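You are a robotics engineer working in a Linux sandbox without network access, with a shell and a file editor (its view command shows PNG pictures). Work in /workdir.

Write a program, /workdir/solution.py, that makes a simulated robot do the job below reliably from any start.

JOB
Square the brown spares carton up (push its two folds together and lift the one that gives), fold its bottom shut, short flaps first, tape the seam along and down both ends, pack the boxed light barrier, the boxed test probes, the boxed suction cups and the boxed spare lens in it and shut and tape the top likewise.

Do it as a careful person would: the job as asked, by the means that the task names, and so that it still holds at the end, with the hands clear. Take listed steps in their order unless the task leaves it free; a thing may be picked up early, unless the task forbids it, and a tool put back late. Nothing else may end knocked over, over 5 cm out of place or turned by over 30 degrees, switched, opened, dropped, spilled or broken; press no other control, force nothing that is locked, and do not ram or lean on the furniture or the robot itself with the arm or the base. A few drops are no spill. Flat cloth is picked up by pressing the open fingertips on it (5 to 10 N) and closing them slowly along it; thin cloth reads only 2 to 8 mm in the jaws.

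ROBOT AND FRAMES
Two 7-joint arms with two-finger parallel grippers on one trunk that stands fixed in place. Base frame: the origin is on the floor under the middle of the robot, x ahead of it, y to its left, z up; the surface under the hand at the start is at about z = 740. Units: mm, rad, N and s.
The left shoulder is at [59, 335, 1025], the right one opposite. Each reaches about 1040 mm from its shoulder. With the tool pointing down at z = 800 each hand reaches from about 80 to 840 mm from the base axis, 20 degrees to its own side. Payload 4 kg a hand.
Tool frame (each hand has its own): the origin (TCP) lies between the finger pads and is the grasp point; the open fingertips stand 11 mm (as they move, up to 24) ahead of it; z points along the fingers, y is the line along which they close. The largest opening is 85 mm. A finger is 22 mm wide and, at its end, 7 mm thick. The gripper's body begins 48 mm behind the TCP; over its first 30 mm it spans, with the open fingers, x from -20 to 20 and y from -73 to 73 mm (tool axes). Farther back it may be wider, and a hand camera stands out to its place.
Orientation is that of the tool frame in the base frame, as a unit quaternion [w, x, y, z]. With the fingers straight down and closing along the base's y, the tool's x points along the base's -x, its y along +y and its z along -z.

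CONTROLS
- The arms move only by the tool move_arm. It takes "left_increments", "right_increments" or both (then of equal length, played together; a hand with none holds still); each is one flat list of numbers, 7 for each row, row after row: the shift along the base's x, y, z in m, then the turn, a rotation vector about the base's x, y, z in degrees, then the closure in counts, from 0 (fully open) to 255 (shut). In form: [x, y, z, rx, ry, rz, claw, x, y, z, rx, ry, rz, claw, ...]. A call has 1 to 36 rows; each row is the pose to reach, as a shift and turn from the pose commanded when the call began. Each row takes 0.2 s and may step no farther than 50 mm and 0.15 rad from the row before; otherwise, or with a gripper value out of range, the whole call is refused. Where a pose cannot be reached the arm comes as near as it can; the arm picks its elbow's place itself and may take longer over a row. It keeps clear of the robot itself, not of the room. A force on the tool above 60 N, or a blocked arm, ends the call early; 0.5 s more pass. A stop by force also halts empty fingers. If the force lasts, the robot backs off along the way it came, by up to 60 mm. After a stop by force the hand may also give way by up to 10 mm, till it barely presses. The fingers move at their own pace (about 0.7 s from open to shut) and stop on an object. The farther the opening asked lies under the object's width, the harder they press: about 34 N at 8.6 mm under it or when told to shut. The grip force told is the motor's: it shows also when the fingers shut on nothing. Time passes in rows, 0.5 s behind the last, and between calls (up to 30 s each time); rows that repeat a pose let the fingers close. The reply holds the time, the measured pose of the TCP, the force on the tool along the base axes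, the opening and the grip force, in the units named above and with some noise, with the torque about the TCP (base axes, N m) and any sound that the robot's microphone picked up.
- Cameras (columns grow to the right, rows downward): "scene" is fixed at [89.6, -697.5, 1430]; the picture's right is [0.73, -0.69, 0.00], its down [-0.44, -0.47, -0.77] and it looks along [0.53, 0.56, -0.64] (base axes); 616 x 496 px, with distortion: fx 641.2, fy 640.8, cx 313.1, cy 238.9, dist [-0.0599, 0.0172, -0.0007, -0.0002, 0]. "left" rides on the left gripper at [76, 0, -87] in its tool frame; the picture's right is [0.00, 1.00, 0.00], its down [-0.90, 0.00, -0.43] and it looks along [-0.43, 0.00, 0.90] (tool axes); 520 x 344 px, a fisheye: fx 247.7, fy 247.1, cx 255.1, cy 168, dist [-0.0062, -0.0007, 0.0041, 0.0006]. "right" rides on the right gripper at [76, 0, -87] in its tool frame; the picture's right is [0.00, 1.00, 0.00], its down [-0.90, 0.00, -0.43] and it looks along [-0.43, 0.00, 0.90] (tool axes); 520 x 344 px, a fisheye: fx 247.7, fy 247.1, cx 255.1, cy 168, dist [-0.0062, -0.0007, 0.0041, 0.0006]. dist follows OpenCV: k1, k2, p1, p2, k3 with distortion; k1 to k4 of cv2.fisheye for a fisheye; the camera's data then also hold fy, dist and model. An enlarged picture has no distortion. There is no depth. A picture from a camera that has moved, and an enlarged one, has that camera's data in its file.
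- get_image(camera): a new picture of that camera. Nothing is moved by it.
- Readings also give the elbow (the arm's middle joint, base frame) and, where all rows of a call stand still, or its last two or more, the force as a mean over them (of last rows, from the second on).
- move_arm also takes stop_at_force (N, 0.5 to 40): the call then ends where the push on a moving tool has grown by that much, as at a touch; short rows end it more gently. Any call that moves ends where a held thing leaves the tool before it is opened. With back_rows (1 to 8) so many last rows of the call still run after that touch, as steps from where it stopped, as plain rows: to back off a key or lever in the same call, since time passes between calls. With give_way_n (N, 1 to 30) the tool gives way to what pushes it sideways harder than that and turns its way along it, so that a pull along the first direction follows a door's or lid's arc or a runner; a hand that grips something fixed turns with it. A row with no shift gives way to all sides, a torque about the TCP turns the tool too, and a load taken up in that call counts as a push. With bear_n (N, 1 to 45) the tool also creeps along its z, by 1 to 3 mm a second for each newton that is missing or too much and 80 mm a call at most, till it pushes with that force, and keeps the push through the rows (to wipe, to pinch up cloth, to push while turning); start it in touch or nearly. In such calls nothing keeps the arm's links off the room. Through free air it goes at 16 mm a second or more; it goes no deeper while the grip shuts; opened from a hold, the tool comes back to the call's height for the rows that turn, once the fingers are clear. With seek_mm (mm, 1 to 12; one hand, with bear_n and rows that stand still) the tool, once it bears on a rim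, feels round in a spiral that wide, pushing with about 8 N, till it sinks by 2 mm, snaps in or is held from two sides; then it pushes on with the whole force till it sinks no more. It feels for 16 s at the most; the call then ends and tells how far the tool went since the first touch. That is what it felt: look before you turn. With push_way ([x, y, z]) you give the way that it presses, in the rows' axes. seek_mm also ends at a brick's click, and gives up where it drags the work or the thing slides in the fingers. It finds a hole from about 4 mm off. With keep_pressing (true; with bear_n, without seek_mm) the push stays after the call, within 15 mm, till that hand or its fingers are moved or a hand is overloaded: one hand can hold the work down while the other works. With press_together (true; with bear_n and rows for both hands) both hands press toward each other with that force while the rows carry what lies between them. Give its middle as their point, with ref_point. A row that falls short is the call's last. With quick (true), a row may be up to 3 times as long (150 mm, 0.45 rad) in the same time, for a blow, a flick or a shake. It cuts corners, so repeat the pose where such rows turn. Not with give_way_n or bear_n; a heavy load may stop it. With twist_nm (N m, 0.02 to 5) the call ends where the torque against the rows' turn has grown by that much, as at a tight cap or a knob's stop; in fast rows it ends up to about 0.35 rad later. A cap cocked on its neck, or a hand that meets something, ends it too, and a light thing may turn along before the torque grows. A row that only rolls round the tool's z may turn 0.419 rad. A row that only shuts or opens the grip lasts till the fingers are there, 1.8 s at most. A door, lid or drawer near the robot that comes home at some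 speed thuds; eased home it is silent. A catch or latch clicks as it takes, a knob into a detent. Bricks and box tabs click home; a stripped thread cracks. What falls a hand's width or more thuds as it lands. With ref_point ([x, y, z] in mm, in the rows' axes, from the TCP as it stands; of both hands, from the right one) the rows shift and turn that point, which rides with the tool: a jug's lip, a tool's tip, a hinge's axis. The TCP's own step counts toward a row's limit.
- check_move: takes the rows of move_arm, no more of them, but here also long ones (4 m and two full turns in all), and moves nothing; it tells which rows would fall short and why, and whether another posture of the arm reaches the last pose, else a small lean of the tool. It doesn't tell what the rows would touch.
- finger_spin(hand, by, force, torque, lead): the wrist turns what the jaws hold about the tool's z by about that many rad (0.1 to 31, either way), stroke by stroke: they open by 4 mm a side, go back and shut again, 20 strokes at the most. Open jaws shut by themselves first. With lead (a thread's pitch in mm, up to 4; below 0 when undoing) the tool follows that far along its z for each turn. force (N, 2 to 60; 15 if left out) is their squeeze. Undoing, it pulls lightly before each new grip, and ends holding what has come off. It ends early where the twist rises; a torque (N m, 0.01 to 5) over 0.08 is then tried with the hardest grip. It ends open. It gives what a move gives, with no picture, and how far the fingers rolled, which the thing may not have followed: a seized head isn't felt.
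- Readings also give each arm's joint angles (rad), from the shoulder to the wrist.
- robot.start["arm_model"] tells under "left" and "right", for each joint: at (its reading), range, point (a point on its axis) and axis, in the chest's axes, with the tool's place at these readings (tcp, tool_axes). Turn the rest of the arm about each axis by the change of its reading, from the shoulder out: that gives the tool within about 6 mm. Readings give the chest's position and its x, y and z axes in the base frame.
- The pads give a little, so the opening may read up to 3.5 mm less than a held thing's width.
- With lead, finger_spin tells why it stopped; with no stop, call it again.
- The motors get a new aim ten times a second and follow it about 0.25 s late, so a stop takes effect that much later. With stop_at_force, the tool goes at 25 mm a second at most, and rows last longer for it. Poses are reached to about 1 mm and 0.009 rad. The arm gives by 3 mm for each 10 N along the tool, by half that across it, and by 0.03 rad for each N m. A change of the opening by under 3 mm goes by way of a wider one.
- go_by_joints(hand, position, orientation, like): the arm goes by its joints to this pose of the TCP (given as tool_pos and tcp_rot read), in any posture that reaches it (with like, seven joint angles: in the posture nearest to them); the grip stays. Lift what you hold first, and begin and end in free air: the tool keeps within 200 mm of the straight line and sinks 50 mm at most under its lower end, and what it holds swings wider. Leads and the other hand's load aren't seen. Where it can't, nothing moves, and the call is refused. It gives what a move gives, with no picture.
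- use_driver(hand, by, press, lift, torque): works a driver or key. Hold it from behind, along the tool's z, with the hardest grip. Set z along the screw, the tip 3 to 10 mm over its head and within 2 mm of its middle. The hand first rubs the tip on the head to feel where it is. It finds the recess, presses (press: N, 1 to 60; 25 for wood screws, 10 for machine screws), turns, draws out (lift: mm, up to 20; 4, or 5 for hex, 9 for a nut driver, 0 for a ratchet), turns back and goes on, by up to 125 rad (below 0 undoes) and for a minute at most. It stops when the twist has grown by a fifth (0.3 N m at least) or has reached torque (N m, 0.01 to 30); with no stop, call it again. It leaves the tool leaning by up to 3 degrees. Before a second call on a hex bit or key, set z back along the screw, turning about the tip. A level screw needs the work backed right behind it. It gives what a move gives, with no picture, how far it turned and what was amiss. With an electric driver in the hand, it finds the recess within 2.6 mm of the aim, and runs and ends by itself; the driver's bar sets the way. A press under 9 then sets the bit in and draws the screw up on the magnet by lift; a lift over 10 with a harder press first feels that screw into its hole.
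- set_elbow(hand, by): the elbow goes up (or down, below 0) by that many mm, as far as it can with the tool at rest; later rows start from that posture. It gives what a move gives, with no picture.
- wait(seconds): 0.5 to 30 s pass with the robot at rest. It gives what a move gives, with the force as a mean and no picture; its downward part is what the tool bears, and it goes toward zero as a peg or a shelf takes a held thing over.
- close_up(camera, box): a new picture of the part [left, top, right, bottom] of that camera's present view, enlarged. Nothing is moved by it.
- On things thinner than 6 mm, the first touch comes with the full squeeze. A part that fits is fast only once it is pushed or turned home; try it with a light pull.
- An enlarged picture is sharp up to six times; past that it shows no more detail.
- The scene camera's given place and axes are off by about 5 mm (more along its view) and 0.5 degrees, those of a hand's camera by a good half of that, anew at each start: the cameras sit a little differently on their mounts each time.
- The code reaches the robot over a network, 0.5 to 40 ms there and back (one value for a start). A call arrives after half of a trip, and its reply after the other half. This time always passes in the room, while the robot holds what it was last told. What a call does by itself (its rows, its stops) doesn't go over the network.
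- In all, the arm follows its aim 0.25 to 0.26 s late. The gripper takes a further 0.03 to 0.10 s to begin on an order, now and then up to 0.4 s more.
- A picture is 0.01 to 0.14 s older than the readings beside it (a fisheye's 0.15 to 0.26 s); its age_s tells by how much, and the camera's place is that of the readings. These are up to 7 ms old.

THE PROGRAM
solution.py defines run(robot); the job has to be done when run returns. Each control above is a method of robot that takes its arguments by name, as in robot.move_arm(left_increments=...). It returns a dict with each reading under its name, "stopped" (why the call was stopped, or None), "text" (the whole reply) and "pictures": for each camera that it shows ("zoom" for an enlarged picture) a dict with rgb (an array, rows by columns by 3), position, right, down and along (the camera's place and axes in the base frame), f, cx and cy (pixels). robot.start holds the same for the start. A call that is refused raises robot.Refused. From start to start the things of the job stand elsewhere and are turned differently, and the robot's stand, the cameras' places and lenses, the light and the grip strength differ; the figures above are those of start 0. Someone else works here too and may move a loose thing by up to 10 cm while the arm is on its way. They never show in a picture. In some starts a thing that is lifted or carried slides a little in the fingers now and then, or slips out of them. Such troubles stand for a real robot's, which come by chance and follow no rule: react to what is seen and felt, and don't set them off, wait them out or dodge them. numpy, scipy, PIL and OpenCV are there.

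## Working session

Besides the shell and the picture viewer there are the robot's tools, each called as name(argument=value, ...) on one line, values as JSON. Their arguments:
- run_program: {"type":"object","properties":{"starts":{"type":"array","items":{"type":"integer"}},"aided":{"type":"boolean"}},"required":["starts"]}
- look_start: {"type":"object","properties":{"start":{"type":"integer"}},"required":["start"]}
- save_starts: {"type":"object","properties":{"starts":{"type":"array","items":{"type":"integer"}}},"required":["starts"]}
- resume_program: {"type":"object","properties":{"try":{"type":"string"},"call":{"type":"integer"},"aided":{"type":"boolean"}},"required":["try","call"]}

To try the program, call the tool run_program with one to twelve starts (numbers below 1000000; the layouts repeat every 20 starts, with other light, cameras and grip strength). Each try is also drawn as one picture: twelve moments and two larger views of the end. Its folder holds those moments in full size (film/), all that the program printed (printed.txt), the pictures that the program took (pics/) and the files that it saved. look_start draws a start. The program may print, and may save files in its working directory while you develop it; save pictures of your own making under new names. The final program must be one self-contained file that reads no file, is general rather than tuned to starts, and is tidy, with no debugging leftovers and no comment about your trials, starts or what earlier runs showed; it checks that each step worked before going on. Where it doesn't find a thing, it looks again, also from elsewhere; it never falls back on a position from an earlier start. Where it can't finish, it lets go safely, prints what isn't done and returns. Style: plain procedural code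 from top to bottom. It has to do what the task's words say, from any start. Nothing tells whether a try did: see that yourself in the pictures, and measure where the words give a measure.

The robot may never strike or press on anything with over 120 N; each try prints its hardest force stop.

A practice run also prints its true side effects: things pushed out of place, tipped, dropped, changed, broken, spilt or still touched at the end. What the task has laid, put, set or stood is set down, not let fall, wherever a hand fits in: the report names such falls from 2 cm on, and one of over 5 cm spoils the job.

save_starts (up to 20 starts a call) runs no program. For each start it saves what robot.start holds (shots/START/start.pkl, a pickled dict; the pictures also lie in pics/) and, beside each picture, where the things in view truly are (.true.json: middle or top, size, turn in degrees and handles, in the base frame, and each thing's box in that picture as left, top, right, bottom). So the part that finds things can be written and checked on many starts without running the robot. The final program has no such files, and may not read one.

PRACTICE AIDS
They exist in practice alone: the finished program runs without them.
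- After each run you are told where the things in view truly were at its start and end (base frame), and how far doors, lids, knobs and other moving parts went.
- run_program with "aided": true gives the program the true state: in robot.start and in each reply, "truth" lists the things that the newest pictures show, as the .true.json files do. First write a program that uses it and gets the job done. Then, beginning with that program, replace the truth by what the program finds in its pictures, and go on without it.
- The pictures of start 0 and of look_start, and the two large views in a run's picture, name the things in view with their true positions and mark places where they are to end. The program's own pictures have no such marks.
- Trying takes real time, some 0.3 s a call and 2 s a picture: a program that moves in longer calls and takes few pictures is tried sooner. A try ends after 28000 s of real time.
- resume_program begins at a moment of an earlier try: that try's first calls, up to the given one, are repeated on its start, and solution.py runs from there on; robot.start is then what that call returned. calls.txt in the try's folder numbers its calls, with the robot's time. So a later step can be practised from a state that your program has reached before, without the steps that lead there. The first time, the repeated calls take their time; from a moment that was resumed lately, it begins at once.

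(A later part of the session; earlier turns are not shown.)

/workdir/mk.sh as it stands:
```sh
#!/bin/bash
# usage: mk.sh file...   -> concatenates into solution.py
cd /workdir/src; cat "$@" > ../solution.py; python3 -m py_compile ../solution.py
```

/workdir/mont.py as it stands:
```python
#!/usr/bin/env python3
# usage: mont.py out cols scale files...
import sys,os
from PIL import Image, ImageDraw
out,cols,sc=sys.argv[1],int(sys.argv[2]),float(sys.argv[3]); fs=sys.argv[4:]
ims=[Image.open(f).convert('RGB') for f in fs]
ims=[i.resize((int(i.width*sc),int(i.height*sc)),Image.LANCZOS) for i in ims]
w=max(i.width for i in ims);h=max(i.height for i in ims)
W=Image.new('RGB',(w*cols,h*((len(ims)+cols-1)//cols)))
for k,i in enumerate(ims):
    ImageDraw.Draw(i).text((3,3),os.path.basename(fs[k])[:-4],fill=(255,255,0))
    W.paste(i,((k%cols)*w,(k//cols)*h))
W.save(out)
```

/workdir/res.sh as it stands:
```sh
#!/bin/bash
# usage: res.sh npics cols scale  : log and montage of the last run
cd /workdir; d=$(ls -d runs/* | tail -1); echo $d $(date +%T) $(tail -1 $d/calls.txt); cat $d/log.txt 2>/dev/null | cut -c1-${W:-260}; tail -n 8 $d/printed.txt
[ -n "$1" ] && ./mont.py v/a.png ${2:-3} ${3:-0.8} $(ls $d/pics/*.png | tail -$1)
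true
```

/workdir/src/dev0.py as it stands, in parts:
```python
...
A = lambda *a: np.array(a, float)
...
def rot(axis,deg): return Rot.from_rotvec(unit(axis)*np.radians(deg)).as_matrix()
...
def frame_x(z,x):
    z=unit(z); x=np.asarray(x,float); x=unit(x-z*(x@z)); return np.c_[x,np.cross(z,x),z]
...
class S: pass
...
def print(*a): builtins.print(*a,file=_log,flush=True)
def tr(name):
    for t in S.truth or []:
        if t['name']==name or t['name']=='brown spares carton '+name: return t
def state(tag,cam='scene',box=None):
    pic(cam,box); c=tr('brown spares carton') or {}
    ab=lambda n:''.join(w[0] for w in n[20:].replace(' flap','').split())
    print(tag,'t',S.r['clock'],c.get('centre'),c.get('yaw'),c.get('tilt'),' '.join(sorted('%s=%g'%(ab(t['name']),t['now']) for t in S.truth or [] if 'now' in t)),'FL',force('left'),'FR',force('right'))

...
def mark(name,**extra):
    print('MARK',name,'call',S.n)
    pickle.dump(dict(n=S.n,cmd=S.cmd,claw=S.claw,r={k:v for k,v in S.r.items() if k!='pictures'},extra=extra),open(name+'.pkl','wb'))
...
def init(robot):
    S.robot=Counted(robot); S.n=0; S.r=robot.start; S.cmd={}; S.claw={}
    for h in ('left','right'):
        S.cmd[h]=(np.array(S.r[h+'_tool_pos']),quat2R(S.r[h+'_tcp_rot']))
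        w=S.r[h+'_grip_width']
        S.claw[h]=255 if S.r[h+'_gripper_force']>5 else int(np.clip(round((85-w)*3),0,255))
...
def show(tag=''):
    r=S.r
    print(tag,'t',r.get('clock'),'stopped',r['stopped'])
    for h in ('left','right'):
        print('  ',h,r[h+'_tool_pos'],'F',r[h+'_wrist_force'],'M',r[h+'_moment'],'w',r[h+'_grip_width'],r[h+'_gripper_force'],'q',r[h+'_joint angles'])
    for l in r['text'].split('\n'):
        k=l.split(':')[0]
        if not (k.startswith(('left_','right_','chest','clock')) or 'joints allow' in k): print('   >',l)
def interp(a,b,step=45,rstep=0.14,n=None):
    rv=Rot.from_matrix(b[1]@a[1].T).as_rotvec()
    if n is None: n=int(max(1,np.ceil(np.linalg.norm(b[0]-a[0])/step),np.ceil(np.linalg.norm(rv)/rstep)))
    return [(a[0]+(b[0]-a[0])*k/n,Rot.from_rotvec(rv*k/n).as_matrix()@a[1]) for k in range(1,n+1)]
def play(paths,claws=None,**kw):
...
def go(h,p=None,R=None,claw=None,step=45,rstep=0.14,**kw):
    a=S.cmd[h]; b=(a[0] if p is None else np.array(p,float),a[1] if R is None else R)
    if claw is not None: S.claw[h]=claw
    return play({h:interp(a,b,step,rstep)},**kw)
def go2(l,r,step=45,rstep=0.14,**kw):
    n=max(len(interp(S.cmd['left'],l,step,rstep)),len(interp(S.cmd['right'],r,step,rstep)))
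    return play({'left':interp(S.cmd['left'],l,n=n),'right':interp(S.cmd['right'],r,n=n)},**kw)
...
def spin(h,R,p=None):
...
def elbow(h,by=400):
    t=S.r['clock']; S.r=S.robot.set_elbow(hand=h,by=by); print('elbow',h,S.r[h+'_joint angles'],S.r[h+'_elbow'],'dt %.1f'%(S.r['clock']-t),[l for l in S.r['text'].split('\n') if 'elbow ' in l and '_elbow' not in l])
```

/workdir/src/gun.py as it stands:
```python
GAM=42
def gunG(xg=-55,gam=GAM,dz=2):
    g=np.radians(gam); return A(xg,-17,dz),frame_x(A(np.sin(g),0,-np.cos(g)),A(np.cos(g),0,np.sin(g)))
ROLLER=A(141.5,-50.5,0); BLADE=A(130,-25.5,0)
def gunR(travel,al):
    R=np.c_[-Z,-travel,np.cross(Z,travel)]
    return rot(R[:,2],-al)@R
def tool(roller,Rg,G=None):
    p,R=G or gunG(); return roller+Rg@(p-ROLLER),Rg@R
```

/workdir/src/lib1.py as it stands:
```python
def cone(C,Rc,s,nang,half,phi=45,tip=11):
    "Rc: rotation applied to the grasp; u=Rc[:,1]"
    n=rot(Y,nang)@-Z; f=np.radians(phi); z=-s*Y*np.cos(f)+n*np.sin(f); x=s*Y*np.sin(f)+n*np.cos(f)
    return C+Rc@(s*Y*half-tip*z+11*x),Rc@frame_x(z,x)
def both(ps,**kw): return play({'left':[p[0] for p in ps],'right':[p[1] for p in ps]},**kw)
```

```bash
cd /workdir; ./res.sh 6 3 0.9
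```

```text
runs/021_start4 04:02:09 37 67.2 s get_image
free t 36.8 [445.0, -121.0, 742.0] -79.0 0 bb=-0 bt=-0 bw=142.1 lb=0 lt=0 lw=37.9 rb=-0 FL [-0.3  1.  -0.1] FR [ 0.5  0.8 -0.3]
[ 455.5 -175.2  786. ]
elbow right [0.742, 0.483, 0.553, 1.838, 0.593, 1.011, -1.974] [208.1, -199.5, 1397.5] dt 3.3 []
elbow left [0.136, 0.246, -0.049, 2.161, -0.806, 0.695, -1.323] [160.6, 322.6, 1432.8] dt 2.8 []
 t 49.9 stopped None
   left [426.6, -19.4, 890.3] F [0.1, 0.0, 0.2] M [0.0, 0.03, -0.01] w 84.8 0.0 q [0.084, 0.962, -0.984, 2.52, -0.387, -1.258, -1.393]
   right [489.5, -348.0, 901.3] F [-0.4, -0.4, 0.1] M [0.02, 0.01, -0.03] w 85.2 0.1 q [-1.115, 0.845, -0.628, 1.967, -0.799, 0.859, 0.225]
elbow right [-0.897, 0.757, -0.298, 1.97, -0.99, 1.045, 0.4] [235.3, -557.8, 1332.8] dt 1.5 []
elbow left [0.094, 0.953, -0.97, 2.522, -0.382, -1.257, -1.41] [400.7, 307.3, 1273.1] dt 2.1 []
 t 54.8 stopped None
   left [430.0, -45.5, 790.2] F [-1.1, -0.6, 3.0] M [-0.01, 0.09, -0.04] w 85.6 0.1 q [0.225, 1.283, -0.784, 2.423, -0.168, -1.464, -1.407]
   right [483.7, -322.4, 800.2] F [-0.2, 0.7, 0.6] M [0.03, 0.0, 0.03] w 85.2 0.0 q [-0.881, 1.007, -0.321, 2.016, -1.105, 0.853, 0.67]
pre t 54.8 [438.0, -84.0, 742.0] -79.0 0 bb=-0 bt=-0 bw=178 fb=0.2 ft=0.1 lb=0.2 lt=0.1 lw=2 FL [-1.1 -0.6  3. ] FR [-0.2  0.7  0.6]
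MARK pre call 27
 t 57.4 stopped None
   left [438.1, -81.4, 792.5] F [0.2, -0.4, 1.6] M [0.02, 0.07, 0.03] w 85.1 0.0 q [0.286, 1.262, -0.822, 2.323, -0.258, -1.401, -1.389]
   right [477.3, -284.7, 803.1] F [0.6, 0.4, 0.8] M [-0.01, 0.0, -0.01] w 85.2 0.2 q [-0.855, 1.005, -0.38, 2.105, -1.218, 0.764, 0.761]
squeezed t 57.4 [446.0, -110.0, 742.0] -79.0 0 bb=0 bt=0 bw=178 fb=0.2 ft=0.1 lb=0.2 lt=0.1 lw=2 FL [ 0.2 -0.4  1.6] FR [0.6 0.4 0.8]
MARK sq call 29
lifted t 59.5 [446.0, -110.0, 742.0] -79.0 0 bb=0 bt=0 bw=171 fb=0.2 ft=0.1 lb=0.2 lt=0.1 lw=9 rb=-0 FL [-0.7  0.4  0.6] FR [ 0.  -0.1  0.6]
 t 63.1 stopped None
   left [398.5, -81.2, 899.7] F [-0.5, 1.3, 0.0] M [-0.02, 0.02, 0.01] w 84.7 0.0 q [0.047, 0.88, -0.492, 1.73, -0.918, 0.897, -1.778]
   right [437.3, -285.2, 910.3] F [-0.9, 0.6, 1.3] M [0.02, -0.02, -0.01] w 85.2 0.0 q [-0.227, 0.958, 0.03, 1.302, -0.475, 1.84, -1.353]
turned t 63.1 [446.0, -110.0, 742.0] -79.0 0 bb=0 bt=0 bw=171 fb=0.2 ft=0.1 lb=0.2 lt=0.1 lw=9 rb=-0 FL [-0.5  1.3  0. ] FR [-0.9  0.6  1.3]
down t 64.7 [446.0, -110.0, 742.0] -79.0 0 bb=0 bt=0 bw=171 fb=0.2 ft=0.1 lb=0.2 lt=0.1 lw=9 rb=-0 FL [-0.3 -0.2  0. ] FR [ 1.1 -0.1  0.6]
MARK down call 35
 t 67.2 stopped None
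   left [390.6, -44.4, 865.0] F [0.9, -0.3, 0.1] M [-0.02, -0.01, 0.0] w 85.3 0.1 q [-0.037, 0.935, -0.501, 1.805, -0.902, 0.86, -1.663]
   right [444.7, -322.4, 875.7] F [-0.1, 0.1, 0.8] M [-0.03, 0.02, 0.03] w 85.2 0.1 q [-0.276, 1.047, 0.049, 1.229, -0.438, 1.848, -1.292]
standing t 67.2 [446.0, -110.0, 742.0] -79.0 0 bb=0 bt=0 bw=171 fb=0.2 ft=0.1 lb=0.2 lt=0.1 lw=9 rb=-0 FL [ 0.9 -0.3  0.1] FR [-0.1  0.1  0.8]
MARK standing call 37
```

View /workdir/v/a.png

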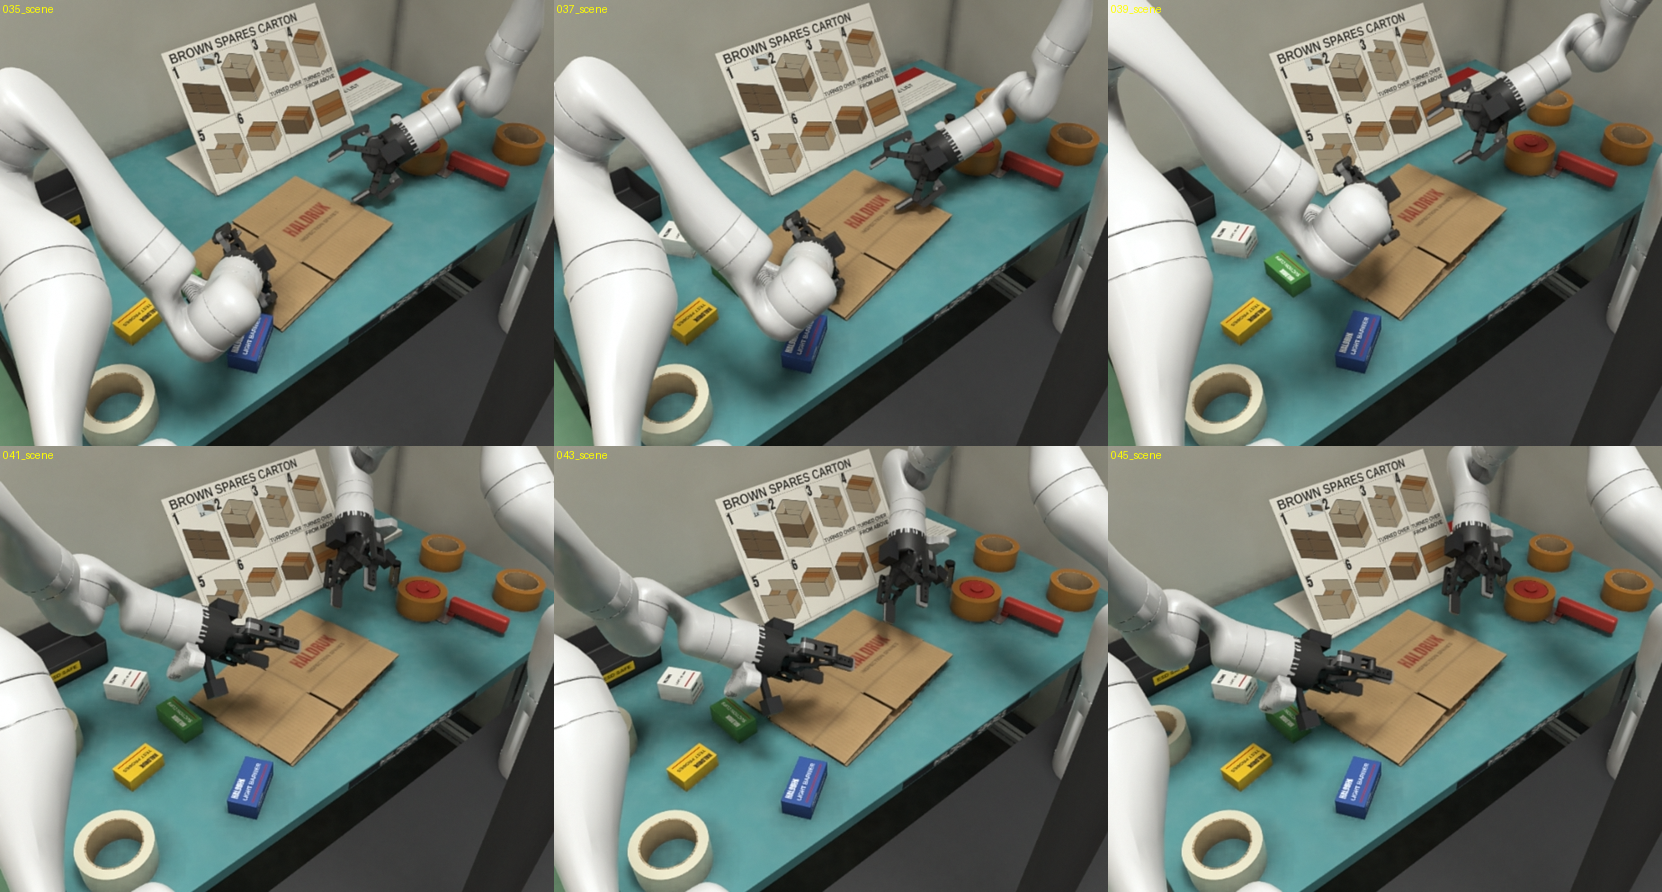

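```bash
cd /workdir; ls runs/021_start4/film runs/021_start4/pics; cat runs/020_start4/calls.txt | head -20; cat runs/021_start4/calls.txt | head -22
```

```text
runs/021_start4/film:
00_0s.png
01_7s.png
02_27s.png
03_32s.png
04_38s.png
05_38s.png
06_51s.png
07_55s.png
08_60s.png
09_63s.png
10_67s.png
11_67s.png

runs/021_start4/pics:
024_scene.json
024_scene.png
025_scene.json
025_scene.png
035_scene.json
035_scene.png
037_scene.json
037_scene.png
039_scene.json
039_scene.png
041_scene.json
041_scene.png
043_scene.json
043_scene.png
045_scene.json
045_scene.png
1 5.0 s move_arm
2 6.7 s move_arm
3 10.9 s move_arm
4 12.6 s move_arm
5 13.8 s move_arm
6 14.5 s move_arm
7 16.9 s move_arm
8 25.7 s move_arm
9 25.7 s get_image
10 26.8 s move_arm
11 28.7 s move_arm
12 28.7 s get_image
13 31.5 s move_arm
14 31.5 s get_image
15 35.0 s move_arm
16 35.0 s get_image
17 36.8 s move_arm
18 36.8 s get_image
19 37.7 s move_arm
20 41.4 s move_arm
1 5.0 s move_arm
2 6.7 s move_arm
3 11.0 s move_arm
4 13.3 s move_arm
5 15.2 s move_arm
6 15.9 s move_arm
7 18.2 s move_arm
8 26.9 s move_arm
9 26.9 s get_image
10 27.9 s move_arm
11 29.7 s move_arm
12 29.7 s get_image
13 32.4 s move_arm
14 32.5 s get_image
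15 36.0 s move_arm
16 36.0 s get_image
17 37.7 s move_arm
18 37.8 s get_image
19 37.8 s get_image
20 38.9 s move_arm
21 42.2 s set_elbow
22 45.0 s set_elbow
```

View /workdir/runs/021_start4/film.png

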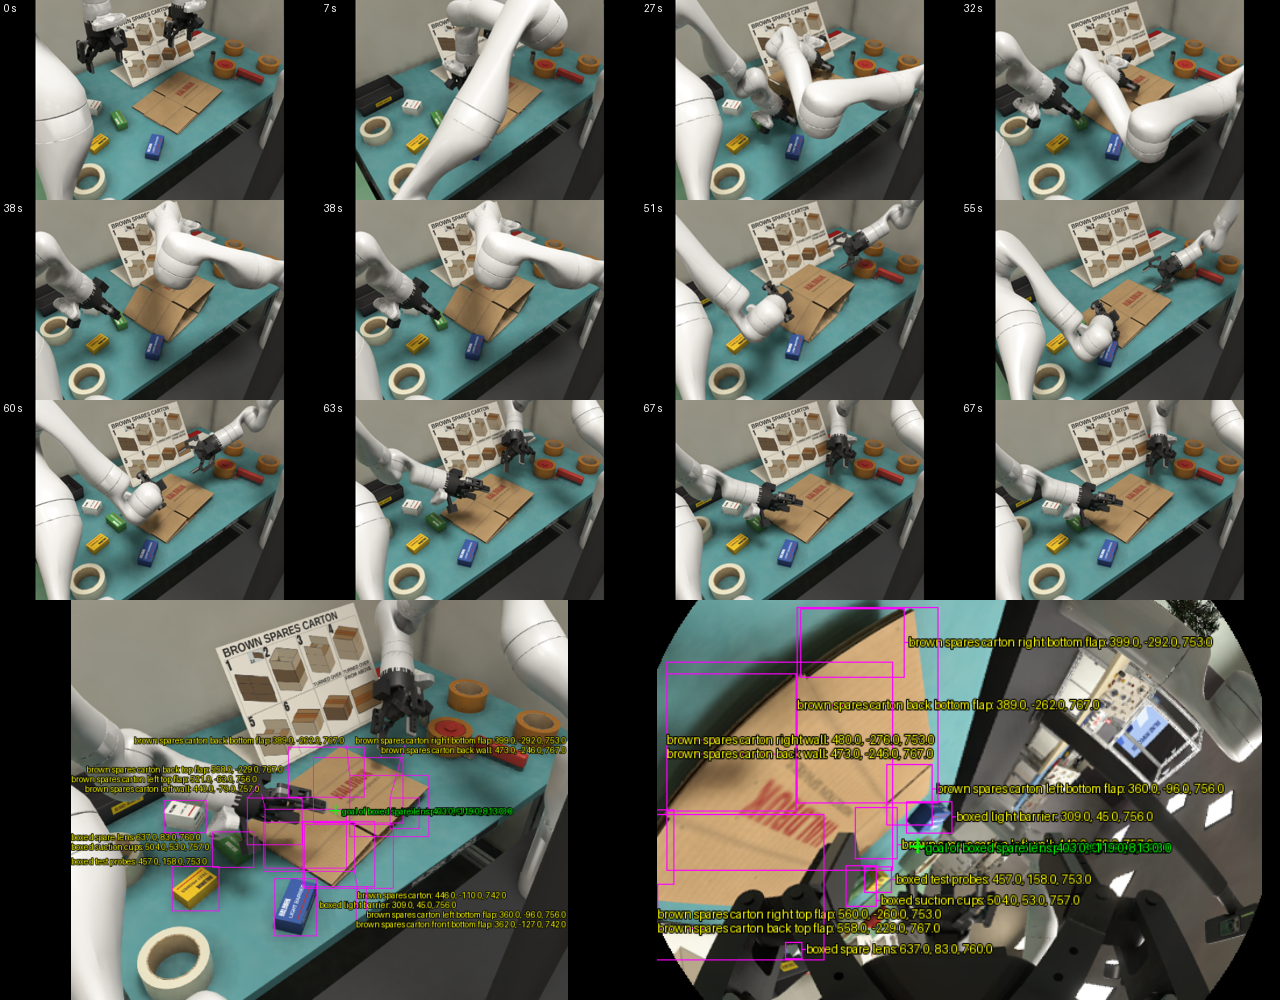

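```bash
cd /workdir; cat src/e3.py src/e4.py; for r in 005 006 007; do echo $r; cat runs/${r}_*/log.txt runs/${r}_*/printed.txt 2>/dev/null | grep -v "^   \(left\|right\)" | cut -c1-200 | head -24; done
```

```text
def run(robot):
    init(robot); t0=time.time()
    c=A(453,-171,740); a=np.radians(11); w=A(np.cos(a),np.sin(a),0); u=A(-np.sin(a),np.cos(a),0)
    RL=frame_x(-Z,-u); RR=frame_x(-Z,u)
    pl=c+u*125+Z*22; pr=c-u*265+Z*22
    S.claw['left']=S.claw['right']=90
    go2((pl+Z*80,RL),(pr+Z*80,RR)); show()
    go2((pl+Z*8,RL),(pr+Z*8,RR))
    for h,p in (('left',pl),('right',pr)):
        go(h,p-Z*10,stop_at_force=3)
        print(h,'tip',pose(h)[0])
        go(h,pose(h)[0]+Z*1.5)
    go('left',S.cmd['left'][0]-u*13)
    go('right',S.cmd['right'][0]+u*25,stop_at_force=6)
    mark('touch')
    for k in range(9):
        go2((S.cmd['left'][0]-u*4,RL),(S.cmd['right'][0]+u*4,RR))
        state('push %d'%k,box=[220,160,470,360]); print(pose('left')[0],pose('right')[0],S.r['left_moment'],S.r['right_moment']); mark('p%d'%k)
        if S.r['stopped']: break
def run(robot):
    resume(robot,7,'p4')
    c=A(454,-168,740); a=np.radians(10.5); w=A(np.cos(a),np.sin(a),0); u=A(-np.sin(a),np.cos(a),0)
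    RL=S.cmd['left'][1]; RR=S.cmd['right'][1]
    l0=S.cmd['left'][0]; r0=S.cmd['right'][0]
    def at(th,relax):
        t=np.radians(th)
        return (l0+u*relax,RL),(r0+u*(140*(1-np.cos(t))-relax)+Z*140*(np.sin(t)-0.045),RR)
    last=(2.6,0)
    for th,rel in ((6,0),(12,10),(25,15),(45,16)):
        ps=[at(t,r) for t,r in zip(np.linspace(last[0],th,5)[1:],np.linspace(last[1],rel,5)[1:])]
        play({'left':[p[0] for p in ps],'right':[p[1] for p in ps]}); last=(th,rel)
        state('th %d'%th)
    mark('th45')
    go2((S.cmd['left'][0]+u*30,RL),(S.cmd['right'][0]-u*60,RR))
    state('rel'); S.r=S.robot.wait(seconds=5); state('rel+5')
    mark('rel')
005
[ 0.1 -0.4 -0.9] [-0.1  0.4 -0.9]
 t 1.9 stopped None
[437.8 -94.4 853.1]
[ 494.1 -385.2  852.7]
STOP t 4.2 stopped stopped in row 1 (left hand): the force on the tool changed by as much as was asked; the commanded pose now lies on the row's line, as far along as the tool got
   > stopped in row 1 (left hand): the force on the tool changed by as much as was asked; the commanded pose now lies on the row's line, as far along as the tool got
left tip [-1.2  0.   1.9]
STOP t 6.3 stopped stopped in row 1 (right hand): the force on the tool changed by as much as was asked; the commanded pose now lies on the row's line, as far along as the tool got
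   > stopped in row 1 (right hand): the force on the tool changed by as much as was asked; the commanded pose now lies on the row's line, as far along as the tool got
right tip [-0.7 -0.6  2. ]
down t 7.0 [453.0, -171.0, 742.0] -79.0 0 {'left wall': 2.0, 'back wall': 178.0, 'left t': 0.0, 'left b': 0.0, 'back b': 0.0, 'back t': 0.0, 'front t': 0.0, 'front b': 0.0} FL [0.1 0.5 0.3] FR [ 0.3  
touch t 9.0 [452.0, -169.0, 742.0] -79.0 0 {'left wall': 2.0, 'back wall': 178.0, 'left b': 0.0, 'left t': 0.0, 'back t': 0.0, 'back b': 0.0, 'front b': 0.0, 'front t': 0.0} FL [-0.5  0.7 -0.1] FR [ 0
 t 9.0 stopped None
th 10 t 10.4 [452.0, -168.0, 749.0] -79.0 4 {'left wall': 2.0, 'back wall': 178.0, 'left b': 0.0, 'left t': 0.0, 'front b': 0.0, 'front t': 0.0, 'back t': 0.0, 'back b': 0.0} FL [0.  2.8 0. ] FR [ 0.3
th 20 t 11.7 [451.0, -166.0, 756.0] -79.0 8 {'left wall': 2.0, 'back wall': 178.0, 'left b': 0.0, 'left t': 0.0, 'front b': 0.0, 'front t': 0.0, 'back t': 0.0, 'back b': 0.0} FL [-1.4  4.   0. ] FR [ 
th 40 t 13.1 [451.0, -161.0, 775.0] -79.0 19 {'left wall': 2.0, 'back wall': 178.0, 'left b': 0.0, 'left t': 0.0, 'front b': 0.0, 'front t': 0.0, 'back b': 0.0, 'back t': 0.0} FL [-0.6  4.8 -0.6] FR [
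th 60 t 14.4 [450.0, -150.0, 784.0] -80.0 25 {'left wall': 2.0, 'back wall': 178.0, 'left b': 0.0, 'left t': 0.0, 'front b': 0.0, 'front t': 0.0, 'back b': 0.0, 'back t': 0.0} FL [-6.  27.9  3.6] FR [
STOP t 16.3 stopped stopped in row 4 (right hand): the arm was blocked; the commanded pose is now the measured one
   > stops so far: 1
   > stopped in row 4 (right hand): the arm was blocked; the commanded pose is now the measured one
th 80 t 16.3 [452.0, -140.0, 789.0] -77.0 28 {'left wall': 2.0, 'back wall': 178.0, 'left b': 0.0, 'left t': -0.1, 'front b': -0.0, 'back t': 0.0, 'back b': 0.0, 'front t': 0.3} FL [-1.3  0.   0.2] FR
006
 t 3.2 stopped None
left tip [428.8 -48.8 759.9]
right tip [ 503.  -431.7  760. ]
touch t 10.8 [452.0, -168.0, 742.0] -79.0 0 bb=0 bt=0 bw=178 fb=0 ft=0 lb=0 lt=0 lw=2 FL [-0.3  1.5  0.2] FR [ 0.  -0.4  0. ]
 t 10.8 stopped stopped in row 1 (right hand): the force on the tool changed by as much as was asked; the commanded pose now lies on the row's line, as far along as the tool got
   > stopped in row 1 (right hand): the force on the tool changed by as much as was asked; the commanded pose now lies on the row's line, as far along as the tool got
13.542913675308228
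push 0 t 11.5 [452.0, -167.0, 742.0] -79.0 0 bb=0 bt=0 bw=178 fb=0 ft=0 lb=0 lt=0 lw=2 FL [-0.6  2.8  0.9] FR [ 0.3 -3.2  1.1]
16.310014963150024
push 1 t 12.4 [451.0, -165.0, 742.0] -79.0 0 bb=0 bt=0 bw=178 fb=0 ft=0 lb=0 lt=0 lw=2 FL [-1.2  5.2  0. ] FR [ 1.3 -5.5  0. ]
19.600857496261597
push 2 t 13.1 [451.0, -164.0, 742.0] -79.0 0 bb=0 bt=0 bw=178 fb=0 ft=0 lb=0 lt=0 lw=2 FL [-2.1  5.9  1.5] FR [ 2.  -9.   0.8]
22.727778673171997
push 3 t 13.9 [451.0, -163.0, 742.0] -79.0 0 bb=0 bt=0 bw=178 fb=0 ft=0 lb=0 lt=0 lw=2 FL [-1.2  9.1  3.1] FR [  1.  -10.2  -0.5]
25.814498901367188
push 4 t 14.6 [451.0, -161.0, 742.0] -79.0 0 bb=0 bt=0 bw=178 fb=0 ft=0 lb=0 lt=0 lw=2 FL [-2.3 12.   2.9] FR [  2.9 -12.9   1. ]
29.174310207366943
push 5 t 15.4 [451.0, -160.0, 742.0] -79.0 0 bb=0 bt=0 bw=178 fb=0 ft=0 lb=0 lt=0 lw=2 FL [-4.2 12.9  3.8] FR [  2.5 -15.1  -0.6]
32.47826051712036
 t 15.4 stopped None
007
 t 3.1 stopped None
left tip [428.4 -48.4 759.9]
right tip [ 502.8 -431.9  760.1]
MARK touch call 8
push 0 t 11.6 [452.0, -168.0, 742.0] -79.0 0 bb=0 bt=0 bw=178 fb=0 ft=0 lb=0 lt=0 lw=2 FL [-0.9  5.7  2.2] FR [ 1.3 -6.6 -0.8]
[431.8 -59.  761.2] [ 499.  -414.4  761.9] [0.05, 0.05, -0.09] [-0.1, -0.09, -0.06]
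MARK p0 call 10
push 1 t 12.4 [452.0, -168.0, 742.0] -79.0 0 bb=0 bt=0 bw=178 fb=0 ft=0 lb=0 lt=0 lw=2 FL [-4.8 11.6  5.6] FR [  2.2 -10.6  -0.1]
[432.1 -59.2 761.3] [ 498.6 -414.4  762.2] [0.16, 0.12, -0.21] [-0.18, -0.01, 0.02]
MARK p1 call 12
push 2 t 13.1 [452.0, -168.0, 742.0] -79.0 0 bb=0 bt=0 bw=178 fb=0 ft=0 lb=0 lt=0 lw=2 FL [-5.2 17.5  6.6] FR [  3.1 -16.9  -0.1]
[432.4 -59.4 761.3] [ 498.5 -414.2  763.1] [0.22, 0.13, -0.26] [-0.3, 0.01, 0.11]
MARK p2 call 14
push 3 t 14.5 [454.0, -168.0, 742.0] -80.0 0 bb=0 bt=0 bw=178 fb=0.1 ft=0 lb=0 lt=0 lw=2.1 FL [-4.2 23.   5.9] FR [  5.1 -24.    1.1]
[432.6 -59.6 760.7] [ 498.8 -414.2  763.6] [0.25, 0.07, -0.67] [-0.34, -0.03, 0.26]
MARK p3 call 16
push 4 t 15.3 [454.0, -168.0, 742.0] -80.0 0 bb=0 bt=0 bw=177.4 fb=0.1 ft=0 lb=0 lt=0 lw=2.6 rb=-0 FL [-8.1 29.4 10.7] FR [  6.9 -28.9  -0.2]
[433.2 -59.7 760. ] [ 499.  -413.9  763.3] [0.33, 0.35, -0.55] [-0.43, -0.08, 0.21]
MARK p4 call 18
push 5 t 16.1 [454.0, -168.0, 742.0] -80.0 0 bb=0 bt=0 bw=177.1 fb=0.1 ft=0 lb=0 lt=0 lw=2.9 rb=-0 FL [-8.4 31.6 11.8] FR [  7.4 -33.3   0. ]
[433.4 -59.9 760. ] [ 498.8 -413.8  763.8] [0.37, 0.28, -0.57] [-0.49, 0.0, 0.27]
MARK p5 call 20
push 6 t 16.8 [454.0, -167.0, 742.0] -80.0 0 bb=0 bt=0 bw=177 fb=0.1 ft=0 lb=0 lt=0 lw=3 rb=-0 FL [-5.8 34.5 11.9] FR [  8.1 -40.    0.2]
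[433.1 -59.3 760.2] [ 498.8 -413.1  764. ] [0.45, 0.14, -0.63] [-0.51, -0.04, 0.34]
```

```bash
cd /workdir; cat > src/f2.py <<'E'
def run(robot):
    init(robot); S.loose=True
    c=A(453,-171,740); a=np.radians(11); w=A(np.cos(a),np.sin(a),0); u=A(-np.sin(a),np.cos(a),0)
    RL=frame_x(-Z,u); RR=frame_x(-Z,-u)
    pl=c+u*120+Z*22; pr=c-u*260+Z*22
    S.claw['left']=S.claw['right']=90
    spin('left',RL,pl+Z*120); spin('right',RR,pr+Z*120); elbow('left'); elbow('right')
    go2((pl+Z*10,RL),(pr+Z*10,RR)); go2((pl,RL),(pr,RR))
    def L(th,pre):
        lean=np.clip((th-45)*0.68,0,34); R=rot(w,-lean)
        return c+u*(100-pre+np.clip(th/30,0,3))+Z*(2+11*np.sin(np.radians(lean)))+R@(u*11+Z*20),R@RL
    def corner(th,r=140):
        t=np.radians(th); return c-u*100+Z*3+r*(Z*np.sin(t)-u*np.cos(t))
    TA=A(-11,27.5,20); TB=A(0,-27.5,20)
    def Rt(th,pre,down=0):
        R=rot(Z,np.interp(th,[70,95],[0,45]))@rot(u,-np.interp(th,[45,70],[0,24]))@RR
        depth=np.interp(th,[0,45],[7,10])+down
        tip=corner(th)+u*(pre-np.clip(th/20,0,3)-depth*max(0,-1/np.tan(np.radians(th))))-Z*depth-w*27.5
        return tip-R@TA,R
    go2(L(2.4,23),Rt(2.4,23),step=6); show()
    TH=[2.4,6,12,25,45,92]; PRE=[23,23,12,4,1.5,0]
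    ths=np.r_[np.linspace(2.4,6,5)[1:],np.linspace(6,12,5)[1:],np.linspace(12,25,5)[1:],np.linspace(25,95,25)[1:]]
    both([(L(t,np.interp(t,TH,PRE)),Rt(t,np.interp(t,TH,PRE))) for t in ths]); show(); state('95'); mark('95')
    go('right',*Rt(95,0,25),stop_at_force=6); show()
    p,R=S.cmd['right']; go('right',p-Z*3); p,R=S.cmd['right']; state('pressed')
    q,_=S.cmd['left']; go('left',q+u*25+Z*10,step=10); go('left',q+u*190+Z*180); state('alone')
    arc=lambda t,r: (p+corner(t,r)-corner(95),R)
    play({'right':[arc(t,140) for t in np.linspace(95,134,12)[1:]]}); show(); state('134')
    play({'right':[arc(t,np.interp(t,[80,100,134],[147,142,140])) for t in np.linspace(134,80,16)[1:]]}); state('80')
    p,R=S.cmd['right']; go('right',p-u*45+Z*45,step=8); state('free'); mark('free')
    t=tr('brown spares carton'); th=np.radians(tr('left wall')['now'])
    Rc=rot(Z,t['yaw']+90); C=A(*t['centre'][:2],743)+Rc@A(0,-70*np.cos(th),70*np.sin(th)); print(C)
    S.claw['left']=S.claw['right']=0
    G=lambda C,na,half:(cone(C,Rc,1,na,half),cone(C,Rc,-1,na,half))
    go('right',p-u*110+Z*45)
    go2(*G(C+Z*110,-40,150)); show(); elbow('right'); elbow('left'); go2(*G(C+Z*10,-40,135)); show(); state('pre'); mark('pre',C=C,Rc=Rc)
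    go2(*G(C+Z*12,-40,97),step=4); show(); state('squeezed'); mark('sq',C=C,Rc=Rc)
    C2=A(C[0],C[1],905)
    go2(*G(C2,-40,97),step=15); state('lifted')
    both([G(C2-X*40*(na+40)/90,na,97) for na in np.linspace(-40,50,16)[1:]]); show(); state('turned')
    C3=A(C[0]-40,C[1],862)
    go2(*G(C3+X*9,50,97),step=8); state('down'); mark('down',C=C3,Rc=Rc)
    go2(*G(C3+X*9,50,135),step=4); show(); state('standing'); mark('standing',C=C3,Rc=Rc)
E
./mk.sh dev0.py kin.py cam.py gun.py lib1.py f2.py
```

```text
(no output)
```

run_program(starts=[4], aided=true)

```text
start 4: the program ran to its end; ended at 63 s after 40 calls; force stops 0; side effects: none; picture: runs/022_start4/film.png
truly, at the start (base frame, mm): brown spares carton middle [453.0, -171.0, 742.0], turned -79.0 degrees; boxed light barrier middle [315.0, 10.0, 756.0], turned -53.0 degrees; brown spares carton inside top [409.0, -180.0, 813.0], turned -79.0 degrees; boxed test probes middle [457.0, 158.0, 753.0], turned 103.0 degrees; boxed suction cups middle [507.0, 37.0, 757.0], turned -11.0 degrees; boxed spare lens middle [637.0, 83.0, 760.0], turned -53.0 degrees; brown spares carton back wall middle [479.0, -309.0, 751.0], turned to 178.0 degrees (shut 90.0, open 0.0); brown spares carton back top flap middle [564.0, -292.0, 751.0], turned to 0.0 degrees (shut 90.0, open 0.0); brown spares carton back bottom flap middle [394.0, -325.0, 751.0], turned to 0.0 degrees (shut 90.0, open 0.0); brown spares carton left wall middle [447.0, -142.0, 748.0], turned to 2.0 degrees (shut 90.0, open 0.0); brown spares carton front top flap middle [537.0, -155.0, 742.0], turned to 0.0 degrees (shut 90.0, open 0.0); brown spares carton left top flap middle [528.0, -126.0, 748.0], turned to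 0.0 degrees (shut 90.0, open 0.0); brown spares carton front bottom flap middle [368.0, -188.0, 742.0], turned to 0.0 degrees (shut 90.0, open 0.0); brown spares carton left bottom flap middle [366.0, -157.0, 748.0], turned to 0.0 degrees (shut 90.0, open 0.0); leaflet middle [764.0, -337.0, 873.0], turned -87.0 degrees; cream tape roll middle [330.0, 260.0, 764.0], turned -90.0 degrees
truly, at the end (base frame, mm): brown spares carton middle [340.0, -182.0, 861.0], turned -80.0 degrees; boxed light barrier middle [315.0, 10.0, 756.0], turned -53.0 degrees; brown spares carton inside top [410.0, -169.0, 906.0], turned -80.0 degrees; boxed test probes middle [457.0, 158.0, 753.0], turned 103.0 degrees; boxed suction cups middle [507.0, 37.0, 757.0], turned -11.0 degrees; boxed spare lens middle [637.0, 83.0, 760.0], turned -53.0 degrees; brown spares carton right wall middle [429.0, -275.0, 861.0], turned to 85.8 degrees (shut 90.0, open 0.0); brown spares carton left wall middle [394.0, -74.0, 861.0], turned to 85.8 degrees (shut 90.0, open 0.0); brown spares carton left bottom flap middle [394.0, -74.0, 944.0], turned to 0.0 degrees (shut 90.0, open 0.0); brown spares carton right bottom flap middle [429.0, -275.0, 944.0], turned to -0.0 degrees (shut 90.0, open 0.0); brown spares carton right top flap middle [429.0, -275.0, 779.0], turned to -0.0 degrees (shut 90.0, open 0.0); brown spares carton left top flap middle [394.0, -74.0, 779.0], turned to 0.0 degrees (shut 90.0, open 0.0); brown spares carton back wall middle [483.0, -167.0, 861.0], turned to 94.2 degrees (shut 90.0, open 0.0); brown spares carton back bottom flap middle [483.0, -167.0, 948.0], turned to 0.0 degrees (shut 90.0, open 0.0); brown spares carton back top flap middle [482.0, -167.0, 775.0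], turned to 0.9 degrees (shut 90.0, open 0.0); brown spares carton front bottom flap middle [340.0, -182.0, 948.0], turned to 0.2 degrees (shut 90.0, open 0.0)
truly, parts that move: brown spares carton back wall turns from 90 (shut) to 0 (open) degrees: 178 at the start, 45 to 178 on the way, 94.2 at the end; brown spares carton back top flap turns from 90 (shut) to 0 (open) degrees: 0 at the start, 0 to 1.2 on the way, 0.9 at the end; brown spares carton back bottom flap turns from 90 (shut) to 0 (open) degrees: 0 at the start, 0 to 0 on the way, 0 at the end; brown spares carton left wall turns from 90 (shut) to 0 (open) degrees: 2 at the start, 2 to 135 on the way, 85.8 at the end; brown spares carton front top flap turns from 90 (shut) to 0 (open) degrees: 0 at the start, 0 to 0.8 on the way, 0.7 at the end; brown spares carton left top flap turns from 90 (shut) to 0 (open) degrees: 0 at the start, 0 to 0 on the way, 0 at the end; brown spares carton front bottom flap turns from 90 (shut) to 0 (open) degrees: 0 at the start, 0 to 0.2 on the way, 0.2 at the end; brown spares carton left bottom flap turns from 90 (shut) to 0 (open) degrees: 0 at the start, 0 to 0 on the way, 0 at the end
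```

```bash
cd /workdir; ./res.sh 12 4 0.8
```

```text
runs/022_start4 04:14:56 40 62.8 s get_image
elbow left [1.0, 0.686, 0.34, 1.447, -0.244, 1.049, -2.372] [211.4, 109.0, 1349.9] dt 2.2 []
elbow right [-0.003, 0.525, 0.312, 1.744, -0.197, 0.902, -0.977] [272.1, -335.1, 1388.1] dt 2.5 []
 t 21.4 stopped None
   left [433.8, -63.0, 761.4] F [-10.7, 32.8, 13.7] M [0.41, 0.36, -0.38] w 56.6 4.8 q [0.991, 0.909, 0.314, 1.445, -0.3, 0.88, -2.351]
   right [500.7, -416.7, 764.5] F [5.4, -32.8, -0.4] M [-0.47, -0.07, 0.47] w 55.0 0.0 q [0.009, 0.731, 0.272, 1.871, -0.283, 0.56, -0.949]
  (left the tool) 23.9
 t 29.9 stopped None
   left [429.8, -51.0, 762.3] F [-1.6, 2.6, 5.5] M [0.06, 0.03, -0.14] w 56.0 1.3 q [0.106, 0.941, -0.661, 2.016, -0.52, -0.093, -1.665]
   right [461.3, -257.7, 901.1] F [-0.3, -0.2, 1.5] M [-0.09, 0.06, 0.05] w 55.6 0.5 q [-0.305, 0.33, -0.258, 2.124, -0.55, 0.548, -0.075]
95 t 29.9 [451.0, -170.0, 748.0] -81.0 3 bb=0 bt=0 bw=82.4 fb=0.2 ft=0.4 lb=0 lt=0 lw=97.6 rb=-0 rw=97.6 FL [-1.6  2.6  5.5] FR [-0.3 -0.2  1.5]
MARK 95 call 12
 t 31.1 stopped stopped in row 1 (right hand): the force on the tool changed by as much as was asked; the commanded pose now lies on the row's line, as far along as the tool got
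   left [429.9, -50.7, 762.4] F [-0.4, 1.3, -0.7] M [0.07, 0.02, -0.03] w 55.6 0.0 q [0.112, 0.937, -0.656, 2.014, -0.524, -0.087, -1.667]
   right [462.8, -257.8, 895.0] F [0.4, -1.5, 2.5] M [0.07, 0.01, -0.01] w 55.6 0.9 q [-0.316, 0.349, -0.269, 2.131, -0.569, 0.527, -0.051]
   > stopped in row 1 (right hand): the force on the tool changed by as much as was asked; the commanded pose now lies on the row's line, as far along as the tool got
pressed t 31.9 [451.0, -170.0, 748.0] -81.0 3 bb=0 bt=0 bw=82.3 fb=0.2 ft=0.8 lb=0 lt=0 lw=97.7 rb=-0 rw=97.7 FL [0.4 0.8 0.2] FR [-0.8 -2.4  5.2]
alone t 34.7 [452.0, -167.0, 742.0] -81.0 0 bb=0 bt=0 bw=86.9 fb=0.2 ft=0.8 lb=0 lw=93.1 rb=-0 rw=93.1 FL [-0.3  0.9 -0.2] FR [-0.3 -1.4  3.4]
 t 37.5 stopped None
   left [393.5, 134.6, 942.4] F [0.0, -0.1, -0.3] M [0.03, 0.02, 0.04] w 55.6 0.1 q [-0.642, 0.365, -0.909, 2.171, -0.504, 0.56, -1.552]
   right [445.6, -176.0, 854.2] F [-0.2, -2.3, 4.5] M [-0.08, 0.1, 0.03] w 55.7 1.0 q [-0.098, 0.433, -0.326, 2.215, -0.637, 0.272, -0.18]
134 t 37.5 [451.0, -158.0, 742.0] -83.0 0 bb=0 bt=0 bw=45 fb=0.2 ft=0.8 lb=0 lw=135 rb=-0 rt=-0 rw=135 FL [ 0.  -0.1 -0.3] FR [-0.2 -2.3  4.5]
80 t 41.1 [453.0, -157.0, 742.0] -82.0 0 bb=0 bt=0 bw=103.4 fb=0.2 ft=0.7 lb=0 lw=76.6 rb=-0 rw=76.6 FL [-0.1 -0.4 -0.5] FR [-0.4  0.2  0.5]
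free t 43.2 [453.0, -157.0, 742.0] -82.0 0 bb=0 bt=0 bw=103.4 lb=0 lt=0 lw=76.6 rb=-0 rw=76.6 FL [0.1 0.4 0.2] FR [-0.6  0.   0.7]
MARK free call 24
[ 455.3 -173.1  811.1]
 t 46.2 stopped None
   left [432.6, -10.2, 924.7] F [-0.4, 0.1, 0.0] M [0.03, 0.03, 0.03] w 85.0 0.1 q [-0.056, 0.679, -0.922, 2.461, -0.258, -0.799, -1.576]
   right [477.6, -337.9, 921.1] F [0.0, 0.7, 0.0] M [0.01, -0.01, -0.02] w 84.6 0.0 q [-0.84, 0.642, -0.243, 2.016, -0.993, 1.056, 0.272]
elbow right [-0.84, 0.641, -0.243, 2.018, -0.993, 1.056, 0.272] [221.9, -520.5, 1362.1] dt 0.8 []
elbow left [0.522, 0.468, -0.108, 2.48, 0.253, -0.792, -2.267] [226.7, 240.3, 1401.2] dt 2.4 []
 t 50.5 stopped None
   left [434.9, -25.1, 824.5] F [0.3, -0.1, -0.8] M [-0.03, -0.01, 0.02] w 85.0 0.1 q [0.599, 0.853, -0.063, 2.47, 0.176, -1.164, -2.171]
   right [475.9, -321.7, 820.9] F [0.3, 0.6, 0.6] M [0.02, 0.02, 0.0] w 84.9 0.0 q [-0.831, 0.897, -0.267, 2.065, -1.122, 0.867, 0.552]
pre t 50.5 [453.0, -157.0, 742.0] -82.0 0 bb=0 bt=0 bw=103.4 fb=0.2 ft=0.7 lb=0 lt=0 lw=76.6 rb=-0 rw=76.6 FL [ 0.3 -0.1 -0.8] FR [0.3 0.6 0.6]
MARK pre call 30
 t 53.1 stopped None
   left [439.8, -56.7, 826.6] F [-3.4, 10.9, 3.0] M [-0.05, -0.03, -0.01] w 85.8 0.2 q [0.661, 0.831, -0.093, 2.393, 0.084, -1.061, -2.173]
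   right [472.4, -291.7, 822.6] F [3.1, -9.3, 0.0] M [0.2, 0.05, -0.27] w 85.1 1.7 q [-0.822, 0.892, -0.335, 2.145, -1.229, 0.775, 0.621]
squeezed t 53.1 [457.0, -170.0, 742.0] -81.0 0 bb=0 bt=0 bw=92.6 fb=0.2 ft=0.7 lb=0 lt=0 lw=87.4 rb=-0 rw=87.4 FL [-3.4 10.9  3. ] FR [ 3.1 -9.3  0. ]
MARK sq call 32
lifted t 54.8 [456.0, -171.0, 822.0] -81.0 0 bb=0 bt=0 bw=92.4 fb=0.2 ft=0.7 lb=0 lt=0 lw=87.6 rb=-0 rw=87.6 FL [-2.   9.3 -1. ] FR [  1.2 -10.   -0.1]
 t 58.4 stopped None
   left [399.9, -57.3, 908.8] F [-1.7, 13.3, 0.2] M [-0.08, -0.05, -0.06] w 85.8 0.0 q [-0.325, 1.311, -1.271, 1.646, 0.112, 0.794, -2.618]
   right [431.1, -291.7, 904.1] F [2.4, -14.2, -0.8] M [-0.09, 0.02, -0.14] w 85.6 1.0 q [-0.243, 0.993, 0.054, 1.306, -0.494, 1.866, -1.405]
turned t 58.4 [332.0, -181.0, 906.0] -81.0 90 bb=0 bt=0 bw=95.2 fb=0.2 ft=0.7 lb=0 lt=0 lw=84.9 rb=-0 rw=84.8 FL [-1.7 13.3  0.2] FR [  2.4 -14.2  -0.8]
down t 60.2 [341.0, -182.0, 864.0] -81.0 90 bb=0 bt=1.2 bw=93.4 fb=0.2 ft=0.7 lb=0 lt=0 lw=86.6 rb=-0 rw=86.6 FL [-3.1 14.6  0.7] FR [  1.9 -13.3   3.6]
MARK down call 38
 t 62.7 stopped None
   left [403.7, -24.9, 866.2] F [-0.2, 0.7, -0.2] M [0.0, 0.01, -0.01] w 85.3 0.1 q [-0.389, 1.388, -1.23, 1.67, 0.159, 0.796, -2.553]
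   right [444.4, -322.7, 862.0] F [0.3, 0.5, -0.7] M [-0.02, 0.01, -0.03] w 85.2 0.0 q [-0.279, 1.11, 0.066, 1.194, -0.466, 1.885, -1.353]
standing t 62.7 [340.0, -182.0, 861.0] -80.0 90 bb=0 bt=0.9 bw=94.2 fb=0.2 ft=0.7 lb=0 lt=0 lw=85.8 rb=-0 rw=85.8 FL [-0.2  0.7 -0.2] FR [ 0.3  0.5 -0.7]
MARK standing call 40
```

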